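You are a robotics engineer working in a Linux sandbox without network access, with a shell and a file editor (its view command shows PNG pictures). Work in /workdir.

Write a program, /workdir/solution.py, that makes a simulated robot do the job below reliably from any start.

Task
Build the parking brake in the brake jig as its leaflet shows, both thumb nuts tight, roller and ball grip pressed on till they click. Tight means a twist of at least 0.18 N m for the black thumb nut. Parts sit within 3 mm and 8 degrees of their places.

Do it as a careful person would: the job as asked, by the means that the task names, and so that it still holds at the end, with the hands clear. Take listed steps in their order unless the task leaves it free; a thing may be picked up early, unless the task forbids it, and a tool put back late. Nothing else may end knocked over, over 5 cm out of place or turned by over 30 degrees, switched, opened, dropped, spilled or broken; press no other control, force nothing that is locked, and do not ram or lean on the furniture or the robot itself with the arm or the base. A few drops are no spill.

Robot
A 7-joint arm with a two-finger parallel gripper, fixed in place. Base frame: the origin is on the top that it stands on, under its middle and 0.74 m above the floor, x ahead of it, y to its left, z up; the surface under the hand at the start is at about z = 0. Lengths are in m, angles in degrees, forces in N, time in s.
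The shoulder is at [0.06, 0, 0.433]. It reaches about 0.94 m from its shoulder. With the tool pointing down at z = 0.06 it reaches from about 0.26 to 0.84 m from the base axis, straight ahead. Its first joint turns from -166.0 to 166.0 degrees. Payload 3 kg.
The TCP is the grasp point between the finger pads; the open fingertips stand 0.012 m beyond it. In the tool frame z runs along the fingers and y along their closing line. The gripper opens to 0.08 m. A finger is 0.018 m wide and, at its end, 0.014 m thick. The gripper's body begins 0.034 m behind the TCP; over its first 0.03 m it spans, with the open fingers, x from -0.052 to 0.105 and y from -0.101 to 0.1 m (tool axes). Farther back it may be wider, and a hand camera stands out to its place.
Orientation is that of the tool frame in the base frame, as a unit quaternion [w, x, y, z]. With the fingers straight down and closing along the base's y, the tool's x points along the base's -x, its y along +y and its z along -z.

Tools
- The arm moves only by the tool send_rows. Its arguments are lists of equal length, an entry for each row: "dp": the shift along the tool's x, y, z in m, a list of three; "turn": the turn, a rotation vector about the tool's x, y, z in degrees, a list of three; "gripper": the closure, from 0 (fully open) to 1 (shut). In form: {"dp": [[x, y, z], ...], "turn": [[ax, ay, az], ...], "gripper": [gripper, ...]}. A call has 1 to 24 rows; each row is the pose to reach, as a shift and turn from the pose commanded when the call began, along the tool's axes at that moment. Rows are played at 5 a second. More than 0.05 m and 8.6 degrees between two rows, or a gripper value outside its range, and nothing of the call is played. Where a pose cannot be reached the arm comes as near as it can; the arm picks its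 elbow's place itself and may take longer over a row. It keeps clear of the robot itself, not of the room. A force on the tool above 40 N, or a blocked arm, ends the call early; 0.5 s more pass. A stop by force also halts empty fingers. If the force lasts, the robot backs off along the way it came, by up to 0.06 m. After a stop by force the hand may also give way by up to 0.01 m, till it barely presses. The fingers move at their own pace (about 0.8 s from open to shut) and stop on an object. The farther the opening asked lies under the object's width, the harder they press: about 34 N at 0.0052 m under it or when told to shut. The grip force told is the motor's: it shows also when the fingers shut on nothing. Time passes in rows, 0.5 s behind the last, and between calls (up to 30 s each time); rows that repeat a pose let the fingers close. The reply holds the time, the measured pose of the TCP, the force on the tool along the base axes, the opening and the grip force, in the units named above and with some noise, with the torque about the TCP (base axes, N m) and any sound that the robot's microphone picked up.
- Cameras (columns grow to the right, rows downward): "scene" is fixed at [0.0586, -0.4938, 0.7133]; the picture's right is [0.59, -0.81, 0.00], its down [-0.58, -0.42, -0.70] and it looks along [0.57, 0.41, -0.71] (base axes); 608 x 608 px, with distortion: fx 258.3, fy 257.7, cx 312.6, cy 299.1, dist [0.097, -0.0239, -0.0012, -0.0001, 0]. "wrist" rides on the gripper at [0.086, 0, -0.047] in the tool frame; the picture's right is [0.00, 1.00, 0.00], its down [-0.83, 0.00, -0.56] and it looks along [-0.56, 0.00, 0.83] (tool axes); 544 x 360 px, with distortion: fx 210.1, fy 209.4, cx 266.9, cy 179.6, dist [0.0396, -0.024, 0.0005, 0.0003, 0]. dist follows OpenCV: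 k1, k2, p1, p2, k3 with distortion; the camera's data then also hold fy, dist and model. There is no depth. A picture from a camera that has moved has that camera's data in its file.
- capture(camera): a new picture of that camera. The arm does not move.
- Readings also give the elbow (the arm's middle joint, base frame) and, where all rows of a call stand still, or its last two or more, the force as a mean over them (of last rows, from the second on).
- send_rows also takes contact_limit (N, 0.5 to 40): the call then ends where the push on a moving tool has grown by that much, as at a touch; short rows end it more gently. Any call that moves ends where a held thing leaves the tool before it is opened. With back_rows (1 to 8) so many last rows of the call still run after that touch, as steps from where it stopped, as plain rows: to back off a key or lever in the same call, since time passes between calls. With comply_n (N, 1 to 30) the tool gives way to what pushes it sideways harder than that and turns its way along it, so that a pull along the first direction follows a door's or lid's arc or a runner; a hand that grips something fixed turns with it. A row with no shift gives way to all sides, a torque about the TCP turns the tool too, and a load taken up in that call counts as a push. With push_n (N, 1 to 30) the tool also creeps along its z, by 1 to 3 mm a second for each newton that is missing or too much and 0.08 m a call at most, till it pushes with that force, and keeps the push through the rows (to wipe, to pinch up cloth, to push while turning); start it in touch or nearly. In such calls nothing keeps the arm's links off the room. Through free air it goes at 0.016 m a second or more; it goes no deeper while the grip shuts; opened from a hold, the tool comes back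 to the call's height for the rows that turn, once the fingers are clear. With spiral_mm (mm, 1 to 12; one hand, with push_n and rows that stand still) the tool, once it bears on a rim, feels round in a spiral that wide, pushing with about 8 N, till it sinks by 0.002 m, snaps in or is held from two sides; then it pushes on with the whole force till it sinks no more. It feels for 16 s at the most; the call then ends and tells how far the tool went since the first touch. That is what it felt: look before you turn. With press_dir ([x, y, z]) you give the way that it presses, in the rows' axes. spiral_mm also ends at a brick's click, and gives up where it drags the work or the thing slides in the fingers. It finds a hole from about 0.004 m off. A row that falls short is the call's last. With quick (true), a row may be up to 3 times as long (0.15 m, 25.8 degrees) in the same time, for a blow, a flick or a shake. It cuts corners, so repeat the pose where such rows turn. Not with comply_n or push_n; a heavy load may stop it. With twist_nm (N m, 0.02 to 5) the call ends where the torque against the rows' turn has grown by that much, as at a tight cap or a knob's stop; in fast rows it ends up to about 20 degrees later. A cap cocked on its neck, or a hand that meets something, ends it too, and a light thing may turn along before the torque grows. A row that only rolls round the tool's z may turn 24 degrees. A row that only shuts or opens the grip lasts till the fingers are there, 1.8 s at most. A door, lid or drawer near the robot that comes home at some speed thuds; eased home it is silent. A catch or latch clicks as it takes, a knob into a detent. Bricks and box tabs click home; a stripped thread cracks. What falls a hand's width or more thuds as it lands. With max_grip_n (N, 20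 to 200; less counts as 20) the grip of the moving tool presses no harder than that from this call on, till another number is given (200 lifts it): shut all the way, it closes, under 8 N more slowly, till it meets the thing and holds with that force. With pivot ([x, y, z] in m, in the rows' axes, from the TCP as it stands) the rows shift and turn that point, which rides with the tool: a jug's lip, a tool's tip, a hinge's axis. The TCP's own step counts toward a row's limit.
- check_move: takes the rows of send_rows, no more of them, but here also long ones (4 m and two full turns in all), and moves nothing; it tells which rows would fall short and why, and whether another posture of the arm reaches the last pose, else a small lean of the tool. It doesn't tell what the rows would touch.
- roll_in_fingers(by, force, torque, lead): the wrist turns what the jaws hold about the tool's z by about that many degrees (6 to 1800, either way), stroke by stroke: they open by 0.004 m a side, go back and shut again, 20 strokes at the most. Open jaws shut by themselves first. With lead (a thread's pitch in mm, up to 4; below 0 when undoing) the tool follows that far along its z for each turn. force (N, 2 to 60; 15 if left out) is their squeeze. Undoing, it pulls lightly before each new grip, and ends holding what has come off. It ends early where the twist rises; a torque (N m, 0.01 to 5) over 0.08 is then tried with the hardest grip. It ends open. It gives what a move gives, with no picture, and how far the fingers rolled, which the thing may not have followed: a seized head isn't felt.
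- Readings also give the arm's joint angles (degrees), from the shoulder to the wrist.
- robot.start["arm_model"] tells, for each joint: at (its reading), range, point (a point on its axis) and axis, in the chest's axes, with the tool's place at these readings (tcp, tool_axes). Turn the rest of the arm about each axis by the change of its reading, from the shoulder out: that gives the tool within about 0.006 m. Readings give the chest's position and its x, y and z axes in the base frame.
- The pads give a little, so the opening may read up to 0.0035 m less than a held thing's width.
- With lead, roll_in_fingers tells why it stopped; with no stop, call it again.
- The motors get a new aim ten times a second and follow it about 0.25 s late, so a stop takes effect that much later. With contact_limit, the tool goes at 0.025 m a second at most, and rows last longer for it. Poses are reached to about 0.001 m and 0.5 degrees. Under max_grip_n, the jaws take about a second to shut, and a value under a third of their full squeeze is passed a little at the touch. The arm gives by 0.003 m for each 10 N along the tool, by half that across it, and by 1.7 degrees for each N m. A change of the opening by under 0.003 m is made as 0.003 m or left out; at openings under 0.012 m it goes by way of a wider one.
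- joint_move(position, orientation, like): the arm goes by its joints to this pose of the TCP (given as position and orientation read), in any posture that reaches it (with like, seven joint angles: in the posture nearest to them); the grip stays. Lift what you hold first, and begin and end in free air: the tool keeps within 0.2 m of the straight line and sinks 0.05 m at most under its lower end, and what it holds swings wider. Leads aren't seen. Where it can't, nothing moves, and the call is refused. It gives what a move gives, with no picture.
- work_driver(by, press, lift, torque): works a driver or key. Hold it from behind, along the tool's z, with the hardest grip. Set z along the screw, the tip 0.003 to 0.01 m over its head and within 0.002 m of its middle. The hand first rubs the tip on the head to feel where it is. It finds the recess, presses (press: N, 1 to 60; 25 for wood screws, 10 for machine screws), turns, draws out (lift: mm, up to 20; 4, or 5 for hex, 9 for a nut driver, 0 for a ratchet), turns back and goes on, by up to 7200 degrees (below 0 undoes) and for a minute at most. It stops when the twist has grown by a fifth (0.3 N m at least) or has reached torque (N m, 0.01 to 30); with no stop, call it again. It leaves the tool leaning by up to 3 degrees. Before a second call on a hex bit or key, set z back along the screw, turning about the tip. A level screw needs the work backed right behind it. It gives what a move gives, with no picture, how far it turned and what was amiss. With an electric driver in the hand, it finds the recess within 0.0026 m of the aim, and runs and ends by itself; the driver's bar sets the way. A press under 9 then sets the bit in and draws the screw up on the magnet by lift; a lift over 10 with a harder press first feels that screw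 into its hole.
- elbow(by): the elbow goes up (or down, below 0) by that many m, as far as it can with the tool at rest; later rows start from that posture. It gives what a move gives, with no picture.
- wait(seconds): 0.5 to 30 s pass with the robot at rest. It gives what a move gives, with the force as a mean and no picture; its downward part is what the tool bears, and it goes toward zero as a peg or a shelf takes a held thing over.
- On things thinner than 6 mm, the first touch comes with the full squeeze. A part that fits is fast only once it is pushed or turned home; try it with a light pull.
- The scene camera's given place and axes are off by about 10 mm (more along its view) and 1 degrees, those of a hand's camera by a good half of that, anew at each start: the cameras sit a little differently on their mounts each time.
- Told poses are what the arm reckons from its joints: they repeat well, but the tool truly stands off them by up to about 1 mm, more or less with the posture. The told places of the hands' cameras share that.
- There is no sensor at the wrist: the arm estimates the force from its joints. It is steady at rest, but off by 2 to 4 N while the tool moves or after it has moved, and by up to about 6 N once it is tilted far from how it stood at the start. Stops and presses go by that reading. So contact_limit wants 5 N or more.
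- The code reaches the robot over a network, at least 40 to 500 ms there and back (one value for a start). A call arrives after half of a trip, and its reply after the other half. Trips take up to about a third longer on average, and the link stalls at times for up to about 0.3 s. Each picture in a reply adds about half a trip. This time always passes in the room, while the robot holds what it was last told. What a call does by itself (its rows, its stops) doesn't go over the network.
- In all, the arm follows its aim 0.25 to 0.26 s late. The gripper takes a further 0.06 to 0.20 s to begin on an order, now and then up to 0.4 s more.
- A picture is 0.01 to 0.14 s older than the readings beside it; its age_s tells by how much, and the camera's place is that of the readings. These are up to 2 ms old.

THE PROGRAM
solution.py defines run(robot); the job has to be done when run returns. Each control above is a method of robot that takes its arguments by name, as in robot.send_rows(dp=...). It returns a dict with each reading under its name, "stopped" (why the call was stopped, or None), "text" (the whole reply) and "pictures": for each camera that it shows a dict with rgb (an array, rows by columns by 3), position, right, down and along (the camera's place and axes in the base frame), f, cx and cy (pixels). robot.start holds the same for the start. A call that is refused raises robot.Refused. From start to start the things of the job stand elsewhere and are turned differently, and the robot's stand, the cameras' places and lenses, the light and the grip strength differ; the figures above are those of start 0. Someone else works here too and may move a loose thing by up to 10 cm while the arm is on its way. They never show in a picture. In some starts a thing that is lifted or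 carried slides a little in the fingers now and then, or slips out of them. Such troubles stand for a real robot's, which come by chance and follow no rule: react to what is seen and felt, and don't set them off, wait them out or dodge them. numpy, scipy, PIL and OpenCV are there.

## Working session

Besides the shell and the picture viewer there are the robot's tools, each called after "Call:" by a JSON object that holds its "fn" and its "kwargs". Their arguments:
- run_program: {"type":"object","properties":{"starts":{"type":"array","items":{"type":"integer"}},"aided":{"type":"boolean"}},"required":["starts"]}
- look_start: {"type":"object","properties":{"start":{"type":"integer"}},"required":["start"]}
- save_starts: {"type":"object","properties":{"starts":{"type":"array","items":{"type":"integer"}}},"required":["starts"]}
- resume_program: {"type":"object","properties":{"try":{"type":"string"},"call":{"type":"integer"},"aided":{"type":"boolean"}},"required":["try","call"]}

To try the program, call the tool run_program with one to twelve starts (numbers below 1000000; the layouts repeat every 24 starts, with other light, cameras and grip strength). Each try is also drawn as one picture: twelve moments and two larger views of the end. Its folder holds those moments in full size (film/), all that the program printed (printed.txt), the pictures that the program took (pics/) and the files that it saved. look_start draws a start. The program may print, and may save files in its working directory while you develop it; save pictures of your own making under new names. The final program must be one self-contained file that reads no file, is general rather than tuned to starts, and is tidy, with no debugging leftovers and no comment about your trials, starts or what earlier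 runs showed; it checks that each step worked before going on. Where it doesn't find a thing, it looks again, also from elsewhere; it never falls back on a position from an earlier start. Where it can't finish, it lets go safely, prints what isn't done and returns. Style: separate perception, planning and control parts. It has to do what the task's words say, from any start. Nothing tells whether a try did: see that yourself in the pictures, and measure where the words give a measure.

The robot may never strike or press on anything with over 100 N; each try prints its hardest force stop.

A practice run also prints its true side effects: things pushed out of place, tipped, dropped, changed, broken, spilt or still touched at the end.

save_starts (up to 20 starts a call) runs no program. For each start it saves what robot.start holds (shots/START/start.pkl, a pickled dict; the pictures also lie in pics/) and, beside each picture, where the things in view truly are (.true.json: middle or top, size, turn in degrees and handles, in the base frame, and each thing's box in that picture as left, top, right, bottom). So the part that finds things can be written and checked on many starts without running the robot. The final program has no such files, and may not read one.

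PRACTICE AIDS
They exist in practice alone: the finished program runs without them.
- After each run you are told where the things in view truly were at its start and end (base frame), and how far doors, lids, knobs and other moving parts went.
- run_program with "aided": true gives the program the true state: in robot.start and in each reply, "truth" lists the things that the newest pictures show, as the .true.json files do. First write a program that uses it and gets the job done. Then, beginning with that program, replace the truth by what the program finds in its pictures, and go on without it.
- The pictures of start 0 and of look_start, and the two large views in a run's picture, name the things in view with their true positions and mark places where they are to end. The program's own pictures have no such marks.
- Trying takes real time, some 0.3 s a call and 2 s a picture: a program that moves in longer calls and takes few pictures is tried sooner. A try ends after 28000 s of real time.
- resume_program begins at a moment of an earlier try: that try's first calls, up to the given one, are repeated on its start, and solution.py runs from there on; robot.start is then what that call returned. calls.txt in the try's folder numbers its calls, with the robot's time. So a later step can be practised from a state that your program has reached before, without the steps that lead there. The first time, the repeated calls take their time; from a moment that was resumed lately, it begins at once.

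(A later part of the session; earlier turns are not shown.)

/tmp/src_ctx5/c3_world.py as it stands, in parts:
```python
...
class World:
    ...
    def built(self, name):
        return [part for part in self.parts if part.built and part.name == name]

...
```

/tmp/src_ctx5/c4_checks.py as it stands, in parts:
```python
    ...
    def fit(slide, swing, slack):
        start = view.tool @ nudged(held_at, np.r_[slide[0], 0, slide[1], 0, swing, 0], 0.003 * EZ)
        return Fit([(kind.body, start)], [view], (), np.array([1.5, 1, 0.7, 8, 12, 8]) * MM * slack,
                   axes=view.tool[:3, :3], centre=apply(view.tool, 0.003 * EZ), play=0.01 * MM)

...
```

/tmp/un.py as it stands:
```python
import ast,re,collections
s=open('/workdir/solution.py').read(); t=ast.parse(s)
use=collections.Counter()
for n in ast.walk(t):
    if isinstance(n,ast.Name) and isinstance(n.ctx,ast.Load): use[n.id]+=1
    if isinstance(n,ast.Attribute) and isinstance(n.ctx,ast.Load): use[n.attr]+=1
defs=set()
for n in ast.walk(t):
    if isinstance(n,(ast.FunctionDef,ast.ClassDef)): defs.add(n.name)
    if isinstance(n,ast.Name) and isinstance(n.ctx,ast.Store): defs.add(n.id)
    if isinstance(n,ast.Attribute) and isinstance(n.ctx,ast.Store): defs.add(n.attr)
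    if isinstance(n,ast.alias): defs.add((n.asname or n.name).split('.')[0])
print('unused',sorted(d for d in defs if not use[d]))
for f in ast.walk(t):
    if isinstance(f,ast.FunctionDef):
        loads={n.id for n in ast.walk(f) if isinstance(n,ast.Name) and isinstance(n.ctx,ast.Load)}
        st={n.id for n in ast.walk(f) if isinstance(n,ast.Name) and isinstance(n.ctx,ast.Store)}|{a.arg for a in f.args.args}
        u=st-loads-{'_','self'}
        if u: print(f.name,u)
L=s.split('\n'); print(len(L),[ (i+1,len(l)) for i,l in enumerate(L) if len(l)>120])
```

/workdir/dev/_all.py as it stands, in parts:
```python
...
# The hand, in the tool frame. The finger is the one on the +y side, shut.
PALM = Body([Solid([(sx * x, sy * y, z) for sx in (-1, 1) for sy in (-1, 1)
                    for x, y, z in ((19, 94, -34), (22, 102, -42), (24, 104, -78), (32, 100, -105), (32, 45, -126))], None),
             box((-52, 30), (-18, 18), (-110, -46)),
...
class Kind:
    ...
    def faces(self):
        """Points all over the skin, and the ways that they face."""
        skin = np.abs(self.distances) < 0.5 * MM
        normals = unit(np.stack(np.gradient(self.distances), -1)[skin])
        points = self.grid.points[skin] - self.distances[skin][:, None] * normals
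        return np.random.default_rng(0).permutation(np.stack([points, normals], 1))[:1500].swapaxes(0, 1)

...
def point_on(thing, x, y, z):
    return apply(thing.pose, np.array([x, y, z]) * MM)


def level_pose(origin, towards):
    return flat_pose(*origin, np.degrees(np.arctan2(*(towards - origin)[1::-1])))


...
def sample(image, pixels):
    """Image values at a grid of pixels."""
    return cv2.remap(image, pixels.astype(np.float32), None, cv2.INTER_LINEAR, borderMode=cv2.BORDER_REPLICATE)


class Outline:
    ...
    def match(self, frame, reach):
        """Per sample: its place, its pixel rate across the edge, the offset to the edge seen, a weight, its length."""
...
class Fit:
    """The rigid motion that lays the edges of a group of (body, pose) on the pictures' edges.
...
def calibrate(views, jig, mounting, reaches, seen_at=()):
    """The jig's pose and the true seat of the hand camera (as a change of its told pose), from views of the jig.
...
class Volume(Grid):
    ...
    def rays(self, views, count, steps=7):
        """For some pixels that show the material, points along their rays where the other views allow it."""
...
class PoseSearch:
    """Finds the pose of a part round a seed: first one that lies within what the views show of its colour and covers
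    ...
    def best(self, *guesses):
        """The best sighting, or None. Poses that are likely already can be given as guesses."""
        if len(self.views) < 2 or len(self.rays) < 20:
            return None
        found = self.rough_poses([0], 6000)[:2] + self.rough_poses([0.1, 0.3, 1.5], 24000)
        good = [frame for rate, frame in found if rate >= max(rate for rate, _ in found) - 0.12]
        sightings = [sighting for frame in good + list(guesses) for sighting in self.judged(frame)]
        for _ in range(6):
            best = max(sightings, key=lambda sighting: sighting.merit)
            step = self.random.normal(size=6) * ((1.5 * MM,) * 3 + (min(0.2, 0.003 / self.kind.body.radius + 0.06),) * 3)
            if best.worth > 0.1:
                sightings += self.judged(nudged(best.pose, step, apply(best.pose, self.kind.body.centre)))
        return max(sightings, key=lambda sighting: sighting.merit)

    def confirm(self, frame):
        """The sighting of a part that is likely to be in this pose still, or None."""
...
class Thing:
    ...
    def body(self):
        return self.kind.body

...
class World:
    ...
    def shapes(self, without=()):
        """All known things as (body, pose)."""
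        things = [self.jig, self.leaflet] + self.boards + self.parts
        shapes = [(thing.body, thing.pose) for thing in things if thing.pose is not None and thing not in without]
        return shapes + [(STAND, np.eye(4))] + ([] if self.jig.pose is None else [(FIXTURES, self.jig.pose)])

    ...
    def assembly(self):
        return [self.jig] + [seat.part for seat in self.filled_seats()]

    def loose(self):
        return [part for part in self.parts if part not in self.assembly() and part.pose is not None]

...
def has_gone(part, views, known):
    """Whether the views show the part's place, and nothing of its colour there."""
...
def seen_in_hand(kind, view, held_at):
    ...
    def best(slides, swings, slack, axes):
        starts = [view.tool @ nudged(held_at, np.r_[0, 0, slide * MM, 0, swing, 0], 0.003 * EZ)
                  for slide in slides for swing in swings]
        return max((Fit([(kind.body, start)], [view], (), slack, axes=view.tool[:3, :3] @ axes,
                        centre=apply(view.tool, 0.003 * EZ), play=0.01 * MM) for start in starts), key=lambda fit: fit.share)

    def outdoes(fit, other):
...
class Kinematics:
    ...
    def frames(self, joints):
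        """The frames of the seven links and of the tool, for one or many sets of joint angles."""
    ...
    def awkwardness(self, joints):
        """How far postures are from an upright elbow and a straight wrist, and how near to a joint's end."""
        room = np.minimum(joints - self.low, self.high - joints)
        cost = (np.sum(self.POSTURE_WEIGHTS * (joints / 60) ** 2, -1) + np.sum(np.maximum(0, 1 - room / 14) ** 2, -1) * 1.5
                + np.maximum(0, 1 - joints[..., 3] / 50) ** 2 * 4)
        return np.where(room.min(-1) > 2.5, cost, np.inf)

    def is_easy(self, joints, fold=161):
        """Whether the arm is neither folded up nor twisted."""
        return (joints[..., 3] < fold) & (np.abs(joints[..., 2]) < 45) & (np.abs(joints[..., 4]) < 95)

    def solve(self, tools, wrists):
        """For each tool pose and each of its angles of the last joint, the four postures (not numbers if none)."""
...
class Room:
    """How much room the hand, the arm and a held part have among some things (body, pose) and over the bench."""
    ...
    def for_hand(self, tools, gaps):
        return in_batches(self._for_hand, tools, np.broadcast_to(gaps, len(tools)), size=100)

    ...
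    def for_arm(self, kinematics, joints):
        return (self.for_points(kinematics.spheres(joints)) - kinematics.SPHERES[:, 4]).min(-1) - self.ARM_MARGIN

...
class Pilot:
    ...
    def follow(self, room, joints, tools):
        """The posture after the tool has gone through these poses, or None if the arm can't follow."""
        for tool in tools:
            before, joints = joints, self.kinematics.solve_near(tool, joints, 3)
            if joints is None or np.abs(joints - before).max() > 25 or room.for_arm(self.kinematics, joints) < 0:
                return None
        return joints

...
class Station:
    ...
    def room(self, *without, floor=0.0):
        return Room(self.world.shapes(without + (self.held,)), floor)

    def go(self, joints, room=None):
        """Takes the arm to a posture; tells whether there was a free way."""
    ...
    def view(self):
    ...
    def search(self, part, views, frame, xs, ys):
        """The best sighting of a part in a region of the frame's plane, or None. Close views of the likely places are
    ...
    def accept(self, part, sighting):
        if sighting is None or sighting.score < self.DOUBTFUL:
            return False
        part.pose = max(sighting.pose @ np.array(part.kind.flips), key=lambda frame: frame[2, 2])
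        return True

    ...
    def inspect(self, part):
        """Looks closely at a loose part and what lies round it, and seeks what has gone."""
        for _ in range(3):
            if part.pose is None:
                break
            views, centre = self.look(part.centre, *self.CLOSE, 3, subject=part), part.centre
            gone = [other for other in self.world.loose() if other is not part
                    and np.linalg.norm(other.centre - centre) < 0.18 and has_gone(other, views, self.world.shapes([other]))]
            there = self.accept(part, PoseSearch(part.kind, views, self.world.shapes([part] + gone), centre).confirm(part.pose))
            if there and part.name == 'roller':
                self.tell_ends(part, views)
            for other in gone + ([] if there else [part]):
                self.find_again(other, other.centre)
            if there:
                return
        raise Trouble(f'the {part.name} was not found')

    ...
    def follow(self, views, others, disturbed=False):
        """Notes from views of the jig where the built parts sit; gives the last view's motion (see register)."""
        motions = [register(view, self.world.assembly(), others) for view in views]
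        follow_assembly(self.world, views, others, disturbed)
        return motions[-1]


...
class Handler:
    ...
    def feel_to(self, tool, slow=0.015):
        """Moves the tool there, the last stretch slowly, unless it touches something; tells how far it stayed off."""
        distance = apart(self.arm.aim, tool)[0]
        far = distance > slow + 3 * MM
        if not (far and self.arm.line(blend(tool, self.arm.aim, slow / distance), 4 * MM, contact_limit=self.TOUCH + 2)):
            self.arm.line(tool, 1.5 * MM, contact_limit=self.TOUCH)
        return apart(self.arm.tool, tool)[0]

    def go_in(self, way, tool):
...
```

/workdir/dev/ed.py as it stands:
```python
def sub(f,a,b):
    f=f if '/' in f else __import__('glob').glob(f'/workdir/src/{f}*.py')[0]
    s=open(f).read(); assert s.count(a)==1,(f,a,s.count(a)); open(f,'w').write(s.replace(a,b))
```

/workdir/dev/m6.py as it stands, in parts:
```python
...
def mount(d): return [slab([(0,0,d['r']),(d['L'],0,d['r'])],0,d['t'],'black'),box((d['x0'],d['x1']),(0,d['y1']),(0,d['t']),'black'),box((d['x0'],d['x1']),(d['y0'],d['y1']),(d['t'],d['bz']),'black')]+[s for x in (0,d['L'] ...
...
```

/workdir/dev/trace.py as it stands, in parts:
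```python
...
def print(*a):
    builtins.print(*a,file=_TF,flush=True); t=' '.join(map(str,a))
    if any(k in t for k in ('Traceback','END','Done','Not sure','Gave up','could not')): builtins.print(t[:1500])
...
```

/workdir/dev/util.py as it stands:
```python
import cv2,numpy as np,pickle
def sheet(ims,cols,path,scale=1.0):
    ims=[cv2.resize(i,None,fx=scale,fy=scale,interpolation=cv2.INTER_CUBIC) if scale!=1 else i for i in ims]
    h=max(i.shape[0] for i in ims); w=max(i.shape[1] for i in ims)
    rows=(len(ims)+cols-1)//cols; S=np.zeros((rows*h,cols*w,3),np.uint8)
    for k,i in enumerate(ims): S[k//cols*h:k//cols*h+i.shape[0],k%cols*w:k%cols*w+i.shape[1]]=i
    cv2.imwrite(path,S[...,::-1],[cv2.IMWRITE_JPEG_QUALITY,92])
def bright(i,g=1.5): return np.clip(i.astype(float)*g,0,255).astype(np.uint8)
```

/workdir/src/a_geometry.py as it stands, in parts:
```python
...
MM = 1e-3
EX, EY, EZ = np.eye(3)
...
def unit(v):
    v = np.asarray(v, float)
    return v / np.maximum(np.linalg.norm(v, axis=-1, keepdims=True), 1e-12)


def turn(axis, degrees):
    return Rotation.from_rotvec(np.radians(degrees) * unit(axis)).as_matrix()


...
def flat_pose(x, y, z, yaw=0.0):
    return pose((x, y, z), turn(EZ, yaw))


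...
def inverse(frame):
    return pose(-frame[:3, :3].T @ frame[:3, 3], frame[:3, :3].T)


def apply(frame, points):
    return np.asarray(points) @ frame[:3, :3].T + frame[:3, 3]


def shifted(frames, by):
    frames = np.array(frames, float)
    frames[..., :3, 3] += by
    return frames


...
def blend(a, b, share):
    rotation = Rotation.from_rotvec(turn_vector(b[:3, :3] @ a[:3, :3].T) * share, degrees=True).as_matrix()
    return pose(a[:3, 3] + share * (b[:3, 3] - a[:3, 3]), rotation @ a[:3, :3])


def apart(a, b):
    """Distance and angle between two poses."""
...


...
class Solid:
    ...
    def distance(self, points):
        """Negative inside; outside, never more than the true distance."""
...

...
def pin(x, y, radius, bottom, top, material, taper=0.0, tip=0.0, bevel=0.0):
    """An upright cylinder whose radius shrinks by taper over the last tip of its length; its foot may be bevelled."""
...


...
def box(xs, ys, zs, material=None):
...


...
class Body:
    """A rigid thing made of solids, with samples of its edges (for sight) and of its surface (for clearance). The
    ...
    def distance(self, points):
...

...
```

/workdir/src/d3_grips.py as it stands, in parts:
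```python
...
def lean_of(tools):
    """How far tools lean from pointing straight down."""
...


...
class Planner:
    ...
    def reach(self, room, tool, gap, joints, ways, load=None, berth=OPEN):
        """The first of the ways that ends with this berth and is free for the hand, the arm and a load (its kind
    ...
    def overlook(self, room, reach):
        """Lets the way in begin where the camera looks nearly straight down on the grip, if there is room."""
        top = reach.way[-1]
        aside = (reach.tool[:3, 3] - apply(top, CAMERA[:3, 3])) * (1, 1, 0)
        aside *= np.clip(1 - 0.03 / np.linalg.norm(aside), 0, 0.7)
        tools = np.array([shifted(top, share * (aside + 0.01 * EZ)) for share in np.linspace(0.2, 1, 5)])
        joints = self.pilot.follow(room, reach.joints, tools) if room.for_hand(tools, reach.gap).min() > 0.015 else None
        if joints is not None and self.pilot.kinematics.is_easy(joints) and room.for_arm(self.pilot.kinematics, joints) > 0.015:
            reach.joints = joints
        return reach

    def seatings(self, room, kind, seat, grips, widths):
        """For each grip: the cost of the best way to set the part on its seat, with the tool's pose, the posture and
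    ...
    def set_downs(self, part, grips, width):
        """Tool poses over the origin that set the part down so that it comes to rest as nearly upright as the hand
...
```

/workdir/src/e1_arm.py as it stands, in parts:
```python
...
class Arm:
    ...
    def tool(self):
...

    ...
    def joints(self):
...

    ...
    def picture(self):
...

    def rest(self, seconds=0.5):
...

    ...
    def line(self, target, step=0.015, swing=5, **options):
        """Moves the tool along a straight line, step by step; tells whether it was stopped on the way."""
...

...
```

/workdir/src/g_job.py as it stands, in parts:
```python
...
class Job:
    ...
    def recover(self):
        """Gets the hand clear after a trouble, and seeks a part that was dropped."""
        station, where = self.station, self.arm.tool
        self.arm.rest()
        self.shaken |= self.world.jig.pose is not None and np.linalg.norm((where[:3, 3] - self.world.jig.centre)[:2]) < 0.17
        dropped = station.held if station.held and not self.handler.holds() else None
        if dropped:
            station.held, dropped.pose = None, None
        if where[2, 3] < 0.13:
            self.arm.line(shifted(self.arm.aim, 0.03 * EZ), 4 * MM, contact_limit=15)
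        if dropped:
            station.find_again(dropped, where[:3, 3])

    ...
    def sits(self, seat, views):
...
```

```bash
cd /workdir/dev; cat > tmp_a.py <<'EOF'
from lib import *
import re
for d in sorted(glob.glob('/workdir/runs/02[2-9]_start*'))+sorted(glob.glob('/workdir/runs/030_start*')):
    try: G=pickle.load(open(d+'/log.pkl','rb')); J=G['views'][-1]['state']['poses'][0]; T=open(d+'/trace.txt').read().split('\n')
    except Exception as e: continue
    for i,l in enumerate(T):
        if 'left the tool' in l:
            m=re.search(r'#(\d+) (\w+) .*? p\[([^\]]*)\]',l); p=apply(inverse(J),np.array(m[3].split(),float)/1000)*1000
            s=next((x for x in T[i:i+8] if re.match(r'\s+(saw|MISSED)',x)),'')
            k=re.search(r'(saw|MISSED) (.*?) score \S+ (?:\[([^\]]*)\])?',s)
            if k and k[3]:
                f=np.array(k[3].split(),float); print(f"{d[-12:]} {m[2][:5]} {k[2]:10s} from {p.round()} to {f} d {np.linalg.norm((f-p)[:2]):.0f}")
            else: print(d[-12:],m[2],p.round(),s)
EOF
python3 tmp_a.py
```

```text
022_start101 joint bush       from [ 388. -324.   72.] to [ 383. -286.    6.] d 39
022_start101 send_ bush       from [ 390. -330.   54.] to [ 386. -339.    7.] d 10
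022_start101 joint shoe arm   from [-257.   58.  104.] to [-292.   72.   21.] d 38
022_start101 joint cover      from [20. -2. 97.] to [ -1. -44.  17.] d 47
022_start102 send_rows [-150. -187.   83.]     MISSED mount score 0.00/0.00  
022_start103 joint bush       from [-160. -221.   72.] to [-266. -214.    6.] d 106
/022_start99 joint thumb nut  from [-13.  57.  92.] to [-26. 110.   8.] d 54
/022_start99 joint thumb nut  from [  58. -130.  112.] to [  54. -156.    7.] d 27
/022_start99 send_ ball grip  from [  61. -241.   55.] to [  60. -241.   18.] d 1
023_start113 send_ thumb nut  from [93. 78. 85.] to [68. 55. 27.] d 34
023_start113 joint bush       from [-141. -130.  109.] to [-145. -141.    7.] d 12
023_start113 send_ link       from [-163. -233.   47.] to [-152. -222.    3.] d 15
023_start113 joint cover      from [ -7.  98. 134.] to [139. 132.   8.] d 150
023_start113 send_ roller     from [-221. -269.   80.] to [-219. -268.   23.] d 3
023_start115 joint_move [135. -26. 198.] 
023_start119 send_ mount      from [-379.   31.   68.] to [-365.   19.   32.] d 18
023_start129 send_ shoe arm   from [-225. -319.   69.] to [-231. -305.   23.] d 15
023_start129 joint ball grip  from [-190. -101.   86.] to [-204. -144.   18.] d 45
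023_start130 joint_move [-209.  -92.   78.]     MISSED collar score 0.02/0.01  
023_start130 send_ thumb nut  from [-399. -331.   35.] to [-400. -331.    8.] d 1
023_start130 send_ thumb nut  from [ -27. -134.   51.] to [ -28. -137.    8.] d 3
026_start110 send_ thumb nut  from [ -8.   6. 100.] to [-7.  6. 68.] d 1
026_start110 send_ roller     from [350. -27.  75.] to [394. -40.  11.] d 45
026_start120 joint thumb nut  from [-69. -59.  79.] to [-43. -32.  22.] d 37
026_start120 joint mount      from [32. 36. 72.] to [15. 24. 43.] d 21
026_start125 joint link       from [212.  82. 215.] to [191.  73.   3.] d 23
027_start117 send_ cover      from [252. -32.  53.] to [252. -34.  21.] d 2
028_start241 joint thumb nut  from [355.  61. 115.] to [362.  23.  14.] d 39
028_start246 joint thumb nut  from [322. -16.  72.] to [305.  24.   9.] d 44
028_start246 send_ thumb nut  from [  51. -271.   39.] to [  51. -269.    9.] d 2
028_start247 joint shoe arm   from [-378. -209.   88.] to [-381. -221.   23.] d 12
028_start247 send_ link       from [ -99. -270.   67.] to [ -76. -269.    3.] d 23
028_start247 joint thumb nut  from [146. 139. 158.] to [ 41. 164.   9.] d 107
028_start247 send_ thumb nut  from [-340. -254.   31.] to [-345. -238.    9.] d 17
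029_start249 send_rows [-86.  12.  49.] 
029_start249 send_ mount      from [-247. -186.   55.] to [-230. -191.   25.] d 17
029_start250 joint mount      from [-288. -106.  106.] to [-306. -134.   35.] d 33
029_start251 joint bush       from [  12. -318.   71.] to [  19. -315.    7.] d 7
029_start251 joint bush       from [ 43. -69.  89.] to [ 48. -81.  21.] d 13
029_start251 joint bush       from [ 64. -60.  94.] to [ 168. -157.    8.] d 142
029_start251 joint thumb nut  from [182.  19.  84.] to [189.  22.  18.] d 7
029_start251 joint roller     from [  75. -247.   79.] to [  79. -256.   11.] d 10
029_start252 send_ collar     from [36. -5. 54.] to [42. -6. 43.] d 6
029_start252 send_ collar     from [38. -3. 59.] to [39. -4. 37.] d 1
029_start252 send_ collar     from [48. -5. 68.] to [51. -6. 38.] d 4
029_start257 send_ collar     from [-239. -328.   28.] to [-238. -329.    5.] d 1
029_start257 joint thumb nut  from [-109.  -86.  130.] to [-114. -101.   12.] d 16
029_start257 joint thumb nut  from [-194. -158.   58.] to [-245. -147.   14.] d 52
030_start245 joint cover      from [25. -0. 99.] to [ -1. -52.  17.] d 58
030_start245 joint cover      from [316. -85. 104.] to [ 334. -147.   11.] d 65
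030_start245 joint link       from [-424. -158.  146.] to [-392. -169.    3.] d 34
030_start245 joint collar     from [235.  35. 128.] to [275.  25.  16.] d 41
030_start258 send_ cover      from [264. -14.  65.] to [266. -16.  21.] d 3
030_start259 send_ collar     from [160. -41.  47.] to [160. -41.  23.] d 0
030_start260 send_rows [-323. -332.   34.] 
```

```bash
cd /workdir/src; awk 'length>120{print FILENAME":"FNR": "$0}' *.py
```

```text
b1_shapes.py:38: STAND = Body([box((-200, 151), (-133, 219), (72, 104)), pin(0, 0, 130, 0, 72, None), pin(-140, 205, 45, 104, 1200, None),
b1_shapes.py:44:                     for x, y, z in ((19, 94, -34), (22, 102, -42), (24, 104, -78), (32, 100, -105), (32, 45, -126))], None),
b2_seats.py:41:         return lambda: level_pose(point_on(mount.part, stud, 0, 11), point_on(jig, *guides, 0)) @ flat_pose(0, 0, 0, yaw)
c1_views.py:42:     """One picture with its camera. camera is the told camera's pose in the tool, and mounting the true one's in that."""
c1_views.py:64:         return (self._likeness[material] if pixels is None else sample(self._likeness[material], pixels)) / np.float32(255)
c2_search.py:59:                 self.depth[cells] = np.minimum(self.depth[cells], solid.distance(apply(inverse(frame), self.points[cells])))
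c2_search.py:76:             rays.append(points[order[first[:, None] + (np.outer(sizes - 1, np.linspace(0, 1, steps)) + 0.5).astype(int)]])
c2_search.py:86:     return np.concatenate([function(*(array[k:k + size] for array in arrays)) for k in range(0, len(arrays[0]), size)] or [[]])
c2_search.py:237:             step = self.random.normal(size=6) * ((1.5 * MM,) * 3 + (min(0.2, 0.003 / self.kind.body.radius + 0.06),) * 3)
c3_world.py:58:         return any(built.body.distance(apply(inverse(built.pose), points)).min() < 15 * MM for built in self.assembly()[1:])
c4_checks.py:21:         middle, rim = (apply(frame, np.vstack([circle * r * MM + height * EZ for r in radii])) for radii in ((1, 2.5), (7.2, 8.6)))
c4_checks.py:83:                         centre=apply(view.tool, 0.003 * EZ), play=0.01 * MM) for start in starts), key=lambda fit: fit.share)
d1_kinematics.py:52:         cost = (np.sum(self.POSTURE_WEIGHTS * (joints / 60) ** 2, -1) + np.sum(np.maximum(0, 1 - room / 14) ** 2, -1) * 1.5
d1_kinematics.py:63:             return Rotation.from_rotvec(np.nan_to_num(angles).reshape(-1, 1) * axis).as_matrix().reshape(angles.shape + (3, 3))
d1_kinematics.py:92:         costs = np.nan_to_num(np.sum((postures - joints) ** 2, 1), nan=np.inf) / (30 * spread) + self.awkwardness(postures)
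d2_room.py:68:             rows, columns = np.divmod(np.flatnonzero(boxed < np.maximum(room + margin, 1 * MM)[:, None]), max(x.shape[1], 1))
d2_room.py:92:                 costs = (costs + np.minimum(kinematics.awkwardness(kinematics.solve(shifted(tools, rise * EZ), wrists)), 8)) / 2
d3_grips.py:22:     'roller': [((0, 0, z), EY, 22, cost) for z, cost in ((23, 0.2), (31, 0), (38, 0.1))] + [((0, 0, 22.75), EZ, 45.5, 1)],
d3_grips.py:75:     x, y, z = np.moveaxis((points - tools[:, None, :3, 3]).astype(np.float32) @ tools[:, :3, :3].astype(np.float32), 2, 0)
d3_grips.py:91:     """How a sort of part comes to rest on the bench, for directions all round that may point up in it as it is let go."""
d3_grips.py:164:         steps = [0.04 * turn(EZ, angle) @ unit(tool[:3, 3] * (1, 1, 0)) for angle in (0, 45, -45, 90, -90, 135, -135, 180)]
d3_grips.py:165:         return ([[high], [low, shifted(low, -self.RISE * tool[:3, 2])]] + [[high, shifted(high, step)] for step in steps]
d3_grips.py:196:         if joints is not None and self.pilot.kinematics.is_easy(joints) and room.for_arm(self.pilot.kinematics, joints) > 0.015:
d3_grips.py:210:             costs += 600 * short + (lean_of(chosen) / 15) ** 2 + (seat.fixing == 'screw') * ((joints[:, 6] + 45) / 90) ** 2
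d3_grips.py:249:                 direct = self.seatings(Room(world.shapes([part])), part.kind, seat, grips.frames[used], grips.widths[used])
d3_grips.py:267:         leans, spins = random.normal(size=(tries, 3)) * (0.45, 0.45, 0), np.outer(random.uniform(0, 2 * np.pi, tries), EZ)
d3_grips.py:270:         centres = apply(part.pose, random.choice(part.kind.faces[0], tries)) - np.einsum('nij,nj->ni', rotations, on_pad)
d3_grips.py:274:         return tools, widths, postures, costs + here + self.set_downs(part, inverse(part.pose) @ tools, widths.max())[0] / 3
e1_arm.py:52:         way, gone = (np.r_[step[:3, 3], turn_vector(step[:3, :3]) * MM] for step in (steps[-1], inverse(start) @ self.tool))
f1_eyes.py:101:         world.jig.pose, self.mounting = calibrate(views, frame, self.mounting, (6, 6, 4, 4, 3, 3, 2, 2, 1.5, 1, 1, 1), seen_at)
f1_eyes.py:187:                     and np.linalg.norm(other.centre - centre) < 0.18 and has_gone(other, views, self.world.shapes([other]))]
f1_eyes.py:188:             there = self.accept(part, PoseSearch(part.kind, views, self.world.shapes([part] + gone), centre).confirm(part.pose))
f2_hands.py:32:         if not (far and self.arm.line(blend(tool, self.arm.aim, slow / distance), 4 * MM, contact_limit=self.TOUCH + 2)):
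f2_hands.py:51:         seen = Fit([(part.body, part.pose)], [view], others, (3 * MM, 3 * MM, 0.2 * MM, 0.002, 0.002, 0.05), play=0.01 * MM)
f2_hands.py:52:         if seen.shown > 0.3 and (seen.share < 0.2 or np.linalg.norm(apply(seen.motion, part.centre) - part.centre) > 4 * MM):
f2_hands.py:71:         tool, way, way_out = (shifted(motion @ np.array(tools), offset) for tools in (reach.tool, reach.way, plan.way_out))
f2_hands.py:119:         sag = np.subtract(*(apply(reach.tool @ held_at, part.body.corners)[:, 2].min() for held_at in (before, station.held_at)))
g_job.py:35:         self.shaken |= self.world.jig.pose is not None and np.linalg.norm((where[:3, 3] - self.world.jig.centre)[:2]) < 0.17
g_job.py:135:         return [seat.name for seat in self.world.seats if (seat.fixing or seat.name == 'cover') and not self.sits(seat, views)]
```

```bash
cd /workdir/dev; cp -r ../src src_030; cat > tmp_e.py <<'EOF'
from ed import sub
sub('b1', """STAND = Body([box((-200, 151), (-133, 219), (72, 104)), pin(0, 0, 130, 0, 72, None), pin(-140, 205, 45, 104, 1200, None),
              pin(60, 0, 78, 104, 250, None, 20, 90), box((-90, 60), (-95, 95), (104, 200)),
              pin(60, 0, 62, 250, 520, None)], edge_step=0.5, surface_step=0.02)""",
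"""STAND = Body([box((-200, 151), (-133, 219), (72, 104)), pin(0, 0, 130, 0, 72, None),
              pin(-140, 205, 45, 104, 1200, None), pin(60, 0, 78, 104, 250, None, 20, 90),
              box((-90, 60), (-95, 95), (104, 200)), pin(60, 0, 62, 250, 520, None)], edge_step=0.5, surface_step=0.02)""")
sub('b1', """for sx in (-1, 1) for sy in (-1, 1)
                    for x, y, z in ((19, 94, -34),""", """for sx in (-1, 1) for sy in (-1, 1) for x, y, z in
                    ((19, 94, -34),""")
sub('b2', "        return lambda: level_pose(point_on(mount.part, stud, 0, 11), point_on(jig, *guides, 0)) @ flat_pose(0, 0, 0, yaw)",
 "        spin = flat_pose(0, 0, 0, yaw)\n        return lambda: level_pose(point_on(mount.part, stud, 0, 11), point_on(jig, *guides, 0)) @ spin")
sub('c1', '''"""One picture with its camera. camera is the told camera's pose in the tool, and mounting the true one's in that."""''',
 '''"""One picture. camera is the told camera's pose in the tool, and mounting the true one's in that."""''')
sub('c1', "        return (self._likeness[material] if pixels is None else sample(self._likeness[material], pixels)) / np.float32(255)",
 "        image = self._likeness[material]\n        return (image if pixels is None else sample(image, pixels)) / np.float32(255)")
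sub('c2', "                self.depth[cells] = np.minimum(self.depth[cells], solid.distance(apply(inverse(frame), self.points[cells])))",
 "                distances = solid.distance(apply(inverse(frame), self.points[cells]))\n                self.depth[cells] = np.minimum(self.depth[cells], distances)")
sub('c2', "            rays.append(points[order[first[:, None] + (np.outer(sizes - 1, np.linspace(0, 1, steps)) + 0.5).astype(int)]])",
 "            along = (np.outer(sizes - 1, np.linspace(0, 1, steps)) + 0.5).astype(int)\n            rays.append(points[order[first[:, None] + along]])")
sub('c2', "    return np.concatenate([function(*(array[k:k + size] for array in arrays)) for k in range(0, len(arrays[0]), size)] or [[]])",
 "    results = [function(*(array[k:k + size] for array in arrays)) for k in range(0, len(arrays[0]), size)]\n    return np.concatenate(results or [[]])")
sub('c2', """        for _ in range(6):
            best = max(sightings, key=lambda sighting: sighting.merit)
            step = self.random.normal(size=6) * ((1.5 * MM,) * 3 + (min(0.2, 0.003 / self.kind.body.radius + 0.06),) * 3)
""", """        spread = (1.5 * MM,) * 3 + (min(0.2, 0.003 / self.kind.body.radius + 0.06),) * 3
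        for _ in range(6):
            best, step = max(sightings, key=lambda sighting: sighting.merit), self.random.normal(size=6) * spread
""")
sub('c3', "        return any(built.body.distance(apply(inverse(built.pose), points)).min() < 15 * MM for built in self.assembly()[1:])",
 "        return any(built.body.distance(apply(inverse(built.pose), points)).min() < 15 * MM\n                   for built in self.assembly()[1:])")
sub('c4', "for r in radii])) for radii in ((1, 2.5), (7.2, 8.6)))", "for r in radii]))\n                       for radii in ((1, 2.5), (7.2, 8.6)))")
sub('c4', """        return max((Fit([(kind.body, start)], [view], (), slack, axes=view.tool[:3, :3] @ axes,
                        centre=apply(view.tool, 0.003 * EZ), play=0.01 * MM) for start in starts), key=lambda fit: fit.share)
""", """        fits = [Fit([(kind.body, start)], [view], (), slack, axes=view.tool[:3, :3] @ axes,
                    centre=apply(view.tool, 0.003 * EZ), play=0.01 * MM) for start in starts]
        return max(fits, key=lambda fit: fit.share)
""")
sub('d1', """        cost = (np.sum(self.POSTURE_WEIGHTS * (joints / 60) ** 2, -1) + np.sum(np.maximum(0, 1 - room / 14) ** 2, -1) * 1.5
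                + np.maximum(0, 1 - joints[..., 3] / 50) ** 2 * 4)""", """        cost = (np.sum(self.POSTURE_WEIGHTS * (joints / 60) ** 2, -1)
                + np.sum(np.maximum(0, 1 - room / 14) ** 2, -1) * 1.5 + np.maximum(0, 1 - joints[..., 3] / 50) ** 2 * 4)""")
sub('d1', "            return Rotation.from_rotvec(np.nan_to_num(angles).reshape(-1, 1) * axis).as_matrix().reshape(angles.shape + (3, 3))",
 "            rotations = Rotation.from_rotvec(np.nan_to_num(angles).reshape(-1, 1) * axis)\n            return rotations.as_matrix().reshape(angles.shape + (3, 3))")
sub('d1', "        costs = np.nan_to_num(np.sum((postures - joints) ** 2, 1), nan=np.inf) / (30 * spread) + self.awkwardness(postures)",
 "        costs = np.nan_to_num(np.sum((postures - joints) ** 2, 1), nan=np.inf) / (30 * spread)\n        costs += self.awkwardness(postures)")
sub('d2', "            rows, columns = np.divmod(np.flatnonzero(boxed < np.maximum(room + margin, 1 * MM)[:, None]), max(x.shape[1], 1))",
 "            near = np.flatnonzero(boxed < np.maximum(room + margin, 1 * MM)[:, None])\n            rows, columns = np.divmod(near, max(x.shape[1], 1))")
sub('d2', "                costs = (costs + np.minimum(kinematics.awkwardness(kinematics.solve(shifted(tools, rise * EZ), wrists)), 8)) / 2",
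 "                risen = kinematics.solve(shifted(tools, rise * EZ), wrists)\n                costs = (costs + np.minimum(kinematics.awkwardness(risen), 8)) / 2")
sub('d3', "(38, 0.1))] + [((0, 0, 22.75), EZ, 45.5, 1)],", "(38, 0.1))]\n    + [((0, 0, 22.75), EZ, 45.5, 1)],")
sub('d3', "    x, y, z = np.moveaxis((points - tools[:, None, :3, 3]).astype(np.float32) @ tools[:, :3, :3].astype(np.float32), 2, 0)",
 "    local = (points - tools[:, None, :3, 3]).astype(np.float32) @ tools[:, :3, :3].astype(np.float32)\n    x, y, z = np.moveaxis(local, 2, 0)")
sub('d3', "How a sort of part comes to rest on the bench, for directions all round that may point up in it as it is let go.", "How a sort of part comes to rest on the bench, for each direction that may point up in it as it is let go.")
sub('d3', """        steps = [0.04 * turn(EZ, angle) @ unit(tool[:3, 3] * (1, 1, 0)) for angle in (0, 45, -45, 90, -90, 135, -135, 180)]
        return ([[high], [low, shifted(low, -self.RISE * tool[:3, 2])]] + [[high, shifted(high, step)] for step in steps]
""", """        outward = 0.04 * unit(tool[:3, 3] * (1, 1, 0))
        steps = [turn(EZ, angle) @ outward for angle in (0, 45, -45, 90, -90, 135, -135, 180)]
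        return ([[high], [low, shifted(low, -self.RISE * tool[:3, 2])]]
                + [[high, shifted(high, step)] for step in steps]
""")
sub('d3', """        joints = self.pilot.follow(room, reach.joints, tools) if room.for_hand(tools, reach.gap).min() > 0.015 else None
        if joints is not None and self.pilot.kinematics.is_easy(joints) and room.for_arm(self.pilot.kinematics, joints) > 0.015:
""", """        joints = self.pilot.follow(room, reach.joints, tools) if room.for_hand(tools, reach.gap).min() > 0.015 else None
        if joints is not None and kinematics.is_easy(joints) and room.for_arm(kinematics, joints) > 0.015:
""")
sub('d3', "        top = reach.way[-1]\n", "        kinematics, top = self.pilot.kinematics, reach.way[-1]\n")
sub('d3', "            costs += 600 * short + (lean_of(chosen) / 15) ** 2 + (seat.fixing == 'screw') * ((joints[:, 6] + 45) / 90) ** 2",
 "            costs += 600 * short + (lean_of(chosen) / 15) ** 2\n            costs += (seat.fixing == 'screw') * ((joints[:, 6] + 45) / 90) ** 2")
sub('d3', """                direct = self.seatings(Room(world.shapes([part])), part.kind, seat, grips.frames[used], grips.widths[used])
""", """                others = Room(world.shapes([part]))
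                direct = self.seatings(others, part.kind, seat, grips.frames[used], grips.widths[used])
""")
sub('d3', "        leans, spins = random.normal(size=(tries, 3)) * (0.45, 0.45, 0), np.outer(random.uniform(0, 2 * np.pi, tries), EZ)",
 "        leans = random.normal(size=(tries, 3)) * (0.45, 0.45, 0)\n        spins = np.outer(random.uniform(0, 2 * np.pi, tries), EZ)")
sub('d3', "        centres = apply(part.pose, random.choice(part.kind.faces[0], tries)) - np.einsum('nij,nj->ni', rotations, on_pad)",
 "        on_part = apply(part.pose, random.choice(part.kind.faces[0], tries))\n        centres = on_part - np.einsum('nij,nj->ni', rotations, on_pad)")
sub('d3', "        return tools, widths, postures, costs + here + self.set_downs(part, inverse(part.pose) @ tools, widths.max())[0] / 3",
 "        onward = self.set_downs(part, inverse(part.pose) @ tools, widths.max())[0]\n        return tools, widths, postures, costs + here + onward / 3")
sub('e1', "* MM] for step in (steps[-1], inverse(start) @ self.tool))", "* MM]\n                     for step in (steps[-1], inverse(start) @ self.tool))")
sub('f1', "        world.jig.pose, self.mounting = calibrate(views, frame, self.mounting, (6, 6, 4, 4, 3, 3, 2, 2, 1.5, 1, 1, 1), seen_at)",
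 "        reaches = 6, 6, 4, 4, 3, 3, 2, 2, 1.5, 1, 1, 1\n        world.jig.pose, self.mounting = calibrate(views, frame, self.mounting, reaches, seen_at)")
sub('f1', """            gone = [other for other in self.world.loose() if other is not part
                    and np.linalg.norm(other.centre - centre) < 0.18 and has_gone(other, views, self.world.shapes([other]))]
            there = self.accept(part, PoseSearch(part.kind, views, self.world.shapes([part] + gone), centre).confirm(part.pose))
""", """            gone = [other for other in self.world.loose()
                    if other is not part and np.linalg.norm(other.centre - centre) < 0.18
                    and has_gone(other, views, self.world.shapes([other]))]
            search = PoseSearch(part.kind, views, self.world.shapes([part] + gone), centre)
            there = self.accept(part, search.confirm(part.pose))
""")
sub('f2', """        distance = apart(self.arm.aim, tool)[0]
        far = distance > slow + 3 * MM
        if not (far and self.arm.line(blend(tool, self.arm.aim, slow / distance), 4 * MM, contact_limit=self.TOUCH + 2)):
            self.arm.line(tool, 1.5 * MM, contact_limit=self.TOUCH)
        return apart(self.arm.tool, tool)[0]
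""", """        arm, distance = self.arm, apart(self.arm.aim, tool)[0]
        far = distance > slow + 3 * MM
        if not (far and arm.line(blend(tool, arm.aim, slow / distance), 4 * MM, contact_limit=self.TOUCH + 2)):
            arm.line(tool, 1.5 * MM, contact_limit=self.TOUCH)
        return apart(arm.tool, tool)[0]
""")
sub('f2', """        seen = Fit([(part.body, part.pose)], [view], others, (3 * MM, 3 * MM, 0.2 * MM, 0.002, 0.002, 0.05), play=0.01 * MM)
        if seen.shown > 0.3 and (seen.share < 0.2 or np.linalg.norm(apply(seen.motion, part.centre) - part.centre) > 4 * MM):
""", """        slack = 3 * MM, 3 * MM, 0.2 * MM, 0.002, 0.002, 0.05
        seen = Fit([(part.body, part.pose)], [view], others, slack, play=0.01 * MM)
        moved = np.linalg.norm(apply(seen.motion, part.centre) - part.centre)
        if seen.shown > 0.3 and (seen.share < 0.2 or moved > 4 * MM):
""")
sub('f2', "offset) for tools in (reach.tool, reach.way, plan.way_out))", "offset)\n                              for tools in (reach.tool, reach.way, plan.way_out))")
sub('f2', "[:, 2].min() for held_at in (before, station.held_at)))", "[:, 2].min()\n                            for held_at in (before, station.held_at)))")
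sub('g_', """        station, where = self.station, self.arm.tool
        self.arm.rest()
        self.shaken |= self.world.jig.pose is not None and np.linalg.norm((where[:3, 3] - self.world.jig.centre)[:2]) < 0.17
""", """        station, jig, where = self.station, self.world.jig, self.arm.tool
        self.arm.rest()
        self.shaken |= jig.pose is not None and np.linalg.norm((where[:3, 3] - jig.centre)[:2]) < 0.17
""")
sub('g_', "        return [seat.name for seat in self.world.seats if (seat.fixing or seat.name == 'cover') and not self.sits(seat, views)]",
 "        return [seat.name for seat in self.world.seats\n                if (seat.fixing or seat.name == 'cover') and not self.sits(seat, views)]")
EOF
python3 tmp_e.py; ./mk.sh; python3 /tmp/un.py; cat ../src/g_job.py | sed -n 1,100p
```

```text
unused ['_', '__call__', 'run']
2468 []


# ======================================================================================================================
# The job
# ======================================================================================================================

class Job:
    """Clears the jig and goes through the leaflet's steps, checking each one and trying again where it failed."""
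    TRIES = 24

    def __init__(self, robot):
        self.station = Station(robot)
        self.handler, self.arm, self.world = Handler(self.station), self.station.arm, self.station.world
        self.home, self.snags, self.shaken = self.arm.joints, Counter(), False

    def persist(self, step, tries=TRIES):
        """Repeats a step until it tells that it is done. A sum without a solution counts as a trouble, too."""
        troubled = False
        for _ in range(tries):
            try:
                if troubled:
                    troubled = False
                    self.recover()
                if step():
                    return
            except (Trouble, ValueError) as trouble:
                print(f'Trying again: {trouble}.')
                troubled = True
        raise Trouble('too many tries failed')

    def recover(self):
        """Gets the hand clear after a trouble, and seeks a part that was dropped."""
        station, jig, where = self.station, self.world.jig, self.arm.tool
        self.arm.rest()
        self.shaken |= jig.pose is not None and np.linalg.norm((where[:3, 3] - jig.centre)[:2]) < 0.17
        dropped = station.held if station.held and not self.handler.holds() else None
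        if dropped:
            station.held, dropped.pose = None, None
        if where[2, 3] < 0.13:
            self.arm.line(shifted(self.arm.aim, 0.03 * EZ), 4 * MM, contact_limit=15)
        if dropped:
            station.find_again(dropped, where[:3, 3])

    def review(self):
        """Looks whether the arms, the link and the cover still sit on their seats. One that doesn't is loose again,
        with all that came after it."""
        seats, views = self.world.filled_seats()[1:], self.views_of_brake()
        upset = [seat.part for seat in seats if not (seat.part.kind.round or self.sits(seat, views))]
        for seat in list(itertools.dropwhile(lambda seat: seat.part not in upset, seats)):
            seat.part = None
        for part in upset:
            self.station.inspect(part)

    def next_part(self, name):
        """The part of this name that is easiest to get at."""
        parts = [part for part in self.world.parts if part.name == name and part not in self.world.assembly()]
        if self.station.held in parts:
            return self.station.held
        for part in parts:
            if all(other.pose is None for other in parts):
                self.station.find_again(part)
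        return min(parts, key=lambda part: np.inf if part.pose is None else len(self.world.lying_on(part))
                   + abs(np.linalg.norm(part.centre[:2]) - 0.5))

    def obstacle(self, part):
        """What has to be put aside before this part is built in, or None. Where a loose part is wedged in the brake,
        that is the part which was built in last."""
        world = self.world
        wedged = [other for other in world.on_jig() if self.snags[other] >= 2 and world.lies_in_brake(other)]
        others = [other for other in world.on_jig() + world.lying_on(part) if wedged or other is not part]
        others += [top for other in others for top in world.lying_on(other)]
        if wedged and set(others) == set(wedged) and not world.filled_seats()[-1].fixing:
            last = world.filled_seats()[-1]
            others, last.part = [last.part], None
        return min(others, default=None,
                   key=lambda other: (self.snags[other] // 2, len(world.lying_on(other)), -other.centre[2]))

    def take(self, part, seat=None):
        """Takes a part, and keeps count of the tries that failed. Once one is gone, the others get a new chance."""
        self.snags[part] += 1
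        self.handler.take(part, seat)
        self.snags = Counter(set(self.snags) - {part})

    def build_in(self, seat):
        """One go at bringing a part to its seat, or at clearing the way for that; tells whether it sits there now."""
        station, part, obstacle = self.station, self.next_part(seat.name), None
        if part.pose is None:
            raise Trouble(f'the {part.name} was not found')
        if station.held is None:
            obstacle = self.obstacle(part)
            station.inspect(obstacle or part)
            if not obstacle and seat.bears(part):
                return self.check(part, seat)
            self.take(obstacle or part, None if obstacle else seat)
        if station.held is part and not obstacle and self.handler.put_on(seat):
            return self.check(part, seat)
        self.handler.put_aside()
        return False

    def advance(self):
```

```bash
cd /workdir; python3 -c "import solution; print('ok')"; wc solution.py; cat dev/mk.sh; ls dev | head -100; ls
```

```text
ok
  2467  16578 136702 solution.py
#!/bin/bash
# mk.sh main.py : build solution.py from src + a dev main
cd /workdir; cat src/*.py "$@" > solution.py; python3 -c "import ast;ast.parse(open('solution.py').read())"
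_all.py
ba.py
ba1.pkl
ba1.py
ba1_keep.pkl
ba2.py
ba2b.py
ba3.py
ba_014_start5.pkl
ba_015_start12.pkl
boards.pkl
cal.pkl
calls.py
ctx.sh
drop.py
drops.pkl
e1.py
e10.py
e11.py
e2.py
e3.py
e4.py
e5.py
e6.py
e7.py
e8.py
e9.py
ed.py
fake.py
fit0.py
jig.pkl
jig2.pkl
jig3.pkl
lib.py
lib0.py
m1.py
m2.py
m3.py
m4.py
m5.py
m6.py
m7.py
mk.sh
o1.txt
o2.txt
o3.txt
old_kinematics.txt
p1.py
p10.py
p2.py
p3.py
p4.py
p5.py
p6.py
p7.py
p8.py
p9.py
plan_draw.py
r1.sh
r2.py
res.py
s1.py
s2.py
s3.py
s4.py
s5.py
s6.py
s7.py
s8.py
short.py
src_028
src_030
stats.pkl
t1.py
t10.py
t11.py
t12.py
t13.py
t14.py
t15.py
t16.py
t17.py
t18.py
t19.py
t2.py
t20.py
t21.py
t22.py
t23.py
t24.py
t25.py
t26.py
t27.py
t28.py
t29.py
t3.py
t30.py
t31.py
t32.py
t33.py
dev
pics
runs
shots
solution.py
src
start0
trace.txt
```

```bash
cd /workdir; python3 /tmp/un.py; cat dev/tmp_c.py | head -40; diff -rq src dev/src_030 2>/dev/null; ls dev/src_030 src 2>/dev/null
```

```text
unused ['_', '__call__', 'run']
2468 []
from lib import *
G=load_try('030_start245')
start=pickle.load(open('/workdir/shots/5/start.pkl','rb'))
pl=Planner(Pilot(start)); P=pl.pilot
def trail_at(N):
    cs=[c for c in G['calls'] if c['n']<=N]
    return np.array(next(b for b in cs[::-1] if 'joint angles' in b['r'])['r']['joint angles']),[np.array(next(b for b in cs[:k][::-1] if 'joint angles' in b['r'])['r']['joint angles']) for k,c in enumerate(cs) if c['name']=='joint_move' and k>10][-4:]
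N=1348; st=G['states'][N]; w=world_from(st); part=w.parts[st['held']]; q,trail=trail_at(N); print(q)
room=Room(w.shapes([part])); load=(part.body,st['held_at']); seat=w.open_seats()[0]; print(seat.name)
reach,short=pl.seating(room,part,seat,st['held_at'],st['width']); print(reach and reach.joints)
n=[0]; g=P.way_is_free
def wf(*a):
    n[0]+=1; r=g(*a)
    if V: print(a[1].round(),a[2].round(),r)
    return r
P.way_is_free=wf; V=0
for tr in ((),trail):
    n[0]=0; t=time.time(); print(P.route(room,q,reach.joints,0.015,load,tr),n,time.time()-t)
print(P.clearance(room,np.array([q,reach.joints]),0.015,load))
for x in (q,reach.joints,(q+reach.joints)/2):
  for p in P.postures_above(x): print(p.round(),P.clearance(room,p[None],0.015,load)*1000,(room.for_arm(P.kinematics,p[None])*1000).round(),(P.kinematics.tool(p)[:3,3]*1000).round())
  print()
print('----'); V=1; P.route(room,q,reach.joints,0.015,load,trail); print(np.array(trail).round())
for goal in ([70,21,3,154,-8,6,-121],[70,6,5,157,-1,17,-126],[76,-8,-1,156,0,32,-127]):
    J=np.linspace(q,goal,12); print(P.clearance(room,J,0.015,load)*1000, room.for_arm(P.kinematics,J)*1000)
print(show(inverse(w.jig.pose)@P.kinematics.tool(q)), (room.for_points(P.kinematics.spheres(q)) - P.kinematics.SPHERES[:, 4])*1000)
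Files src/b1_shapes.py and dev/src_030/b1_shapes.py differ
Files src/b2_seats.py and dev/src_030/b2_seats.py differ
Files src/c1_views.py and dev/src_030/c1_views.py differ
Files src/c2_search.py and dev/src_030/c2_search.py differ
Files src/c3_world.py and dev/src_030/c3_world.py differ
Files src/c4_checks.py and dev/src_030/c4_checks.py differ
Files src/d1_kinematics.py and dev/src_030/d1_kinematics.py differ
Files src/d2_room.py and dev/src_030/d2_room.py differ
Files src/d3_grips.py and dev/src_030/d3_grips.py differ
Files src/e1_arm.py and dev/src_030/e1_arm.py differ
Files src/f1_eyes.py and dev/src_030/f1_eyes.py differ
Files src/f2_hands.py and dev/src_030/f2_hands.py differ
Files src/g_job.py and dev/src_030/g_job.py differ
dev/src_030:
a_geometry.py
b1_shapes.py
b2_seats.py
c1_views.py
c2_search.py
c3_world.py
c4_checks.py
d1_kinematics.py
d2_room.py
d3_grips.py
e1_arm.py
f1_eyes.py
f2_hands.py
g_job.py

src:
a_geometry.py
b1_shapes.py
b2_seats.py
c1_views.py
c2_search.py
c3_world.py
c4_checks.py
d1_kinematics.py
d2_room.py
d3_grips.py
e1_arm.py
f1_eyes.py
f2_hands.py
g_job.py
```

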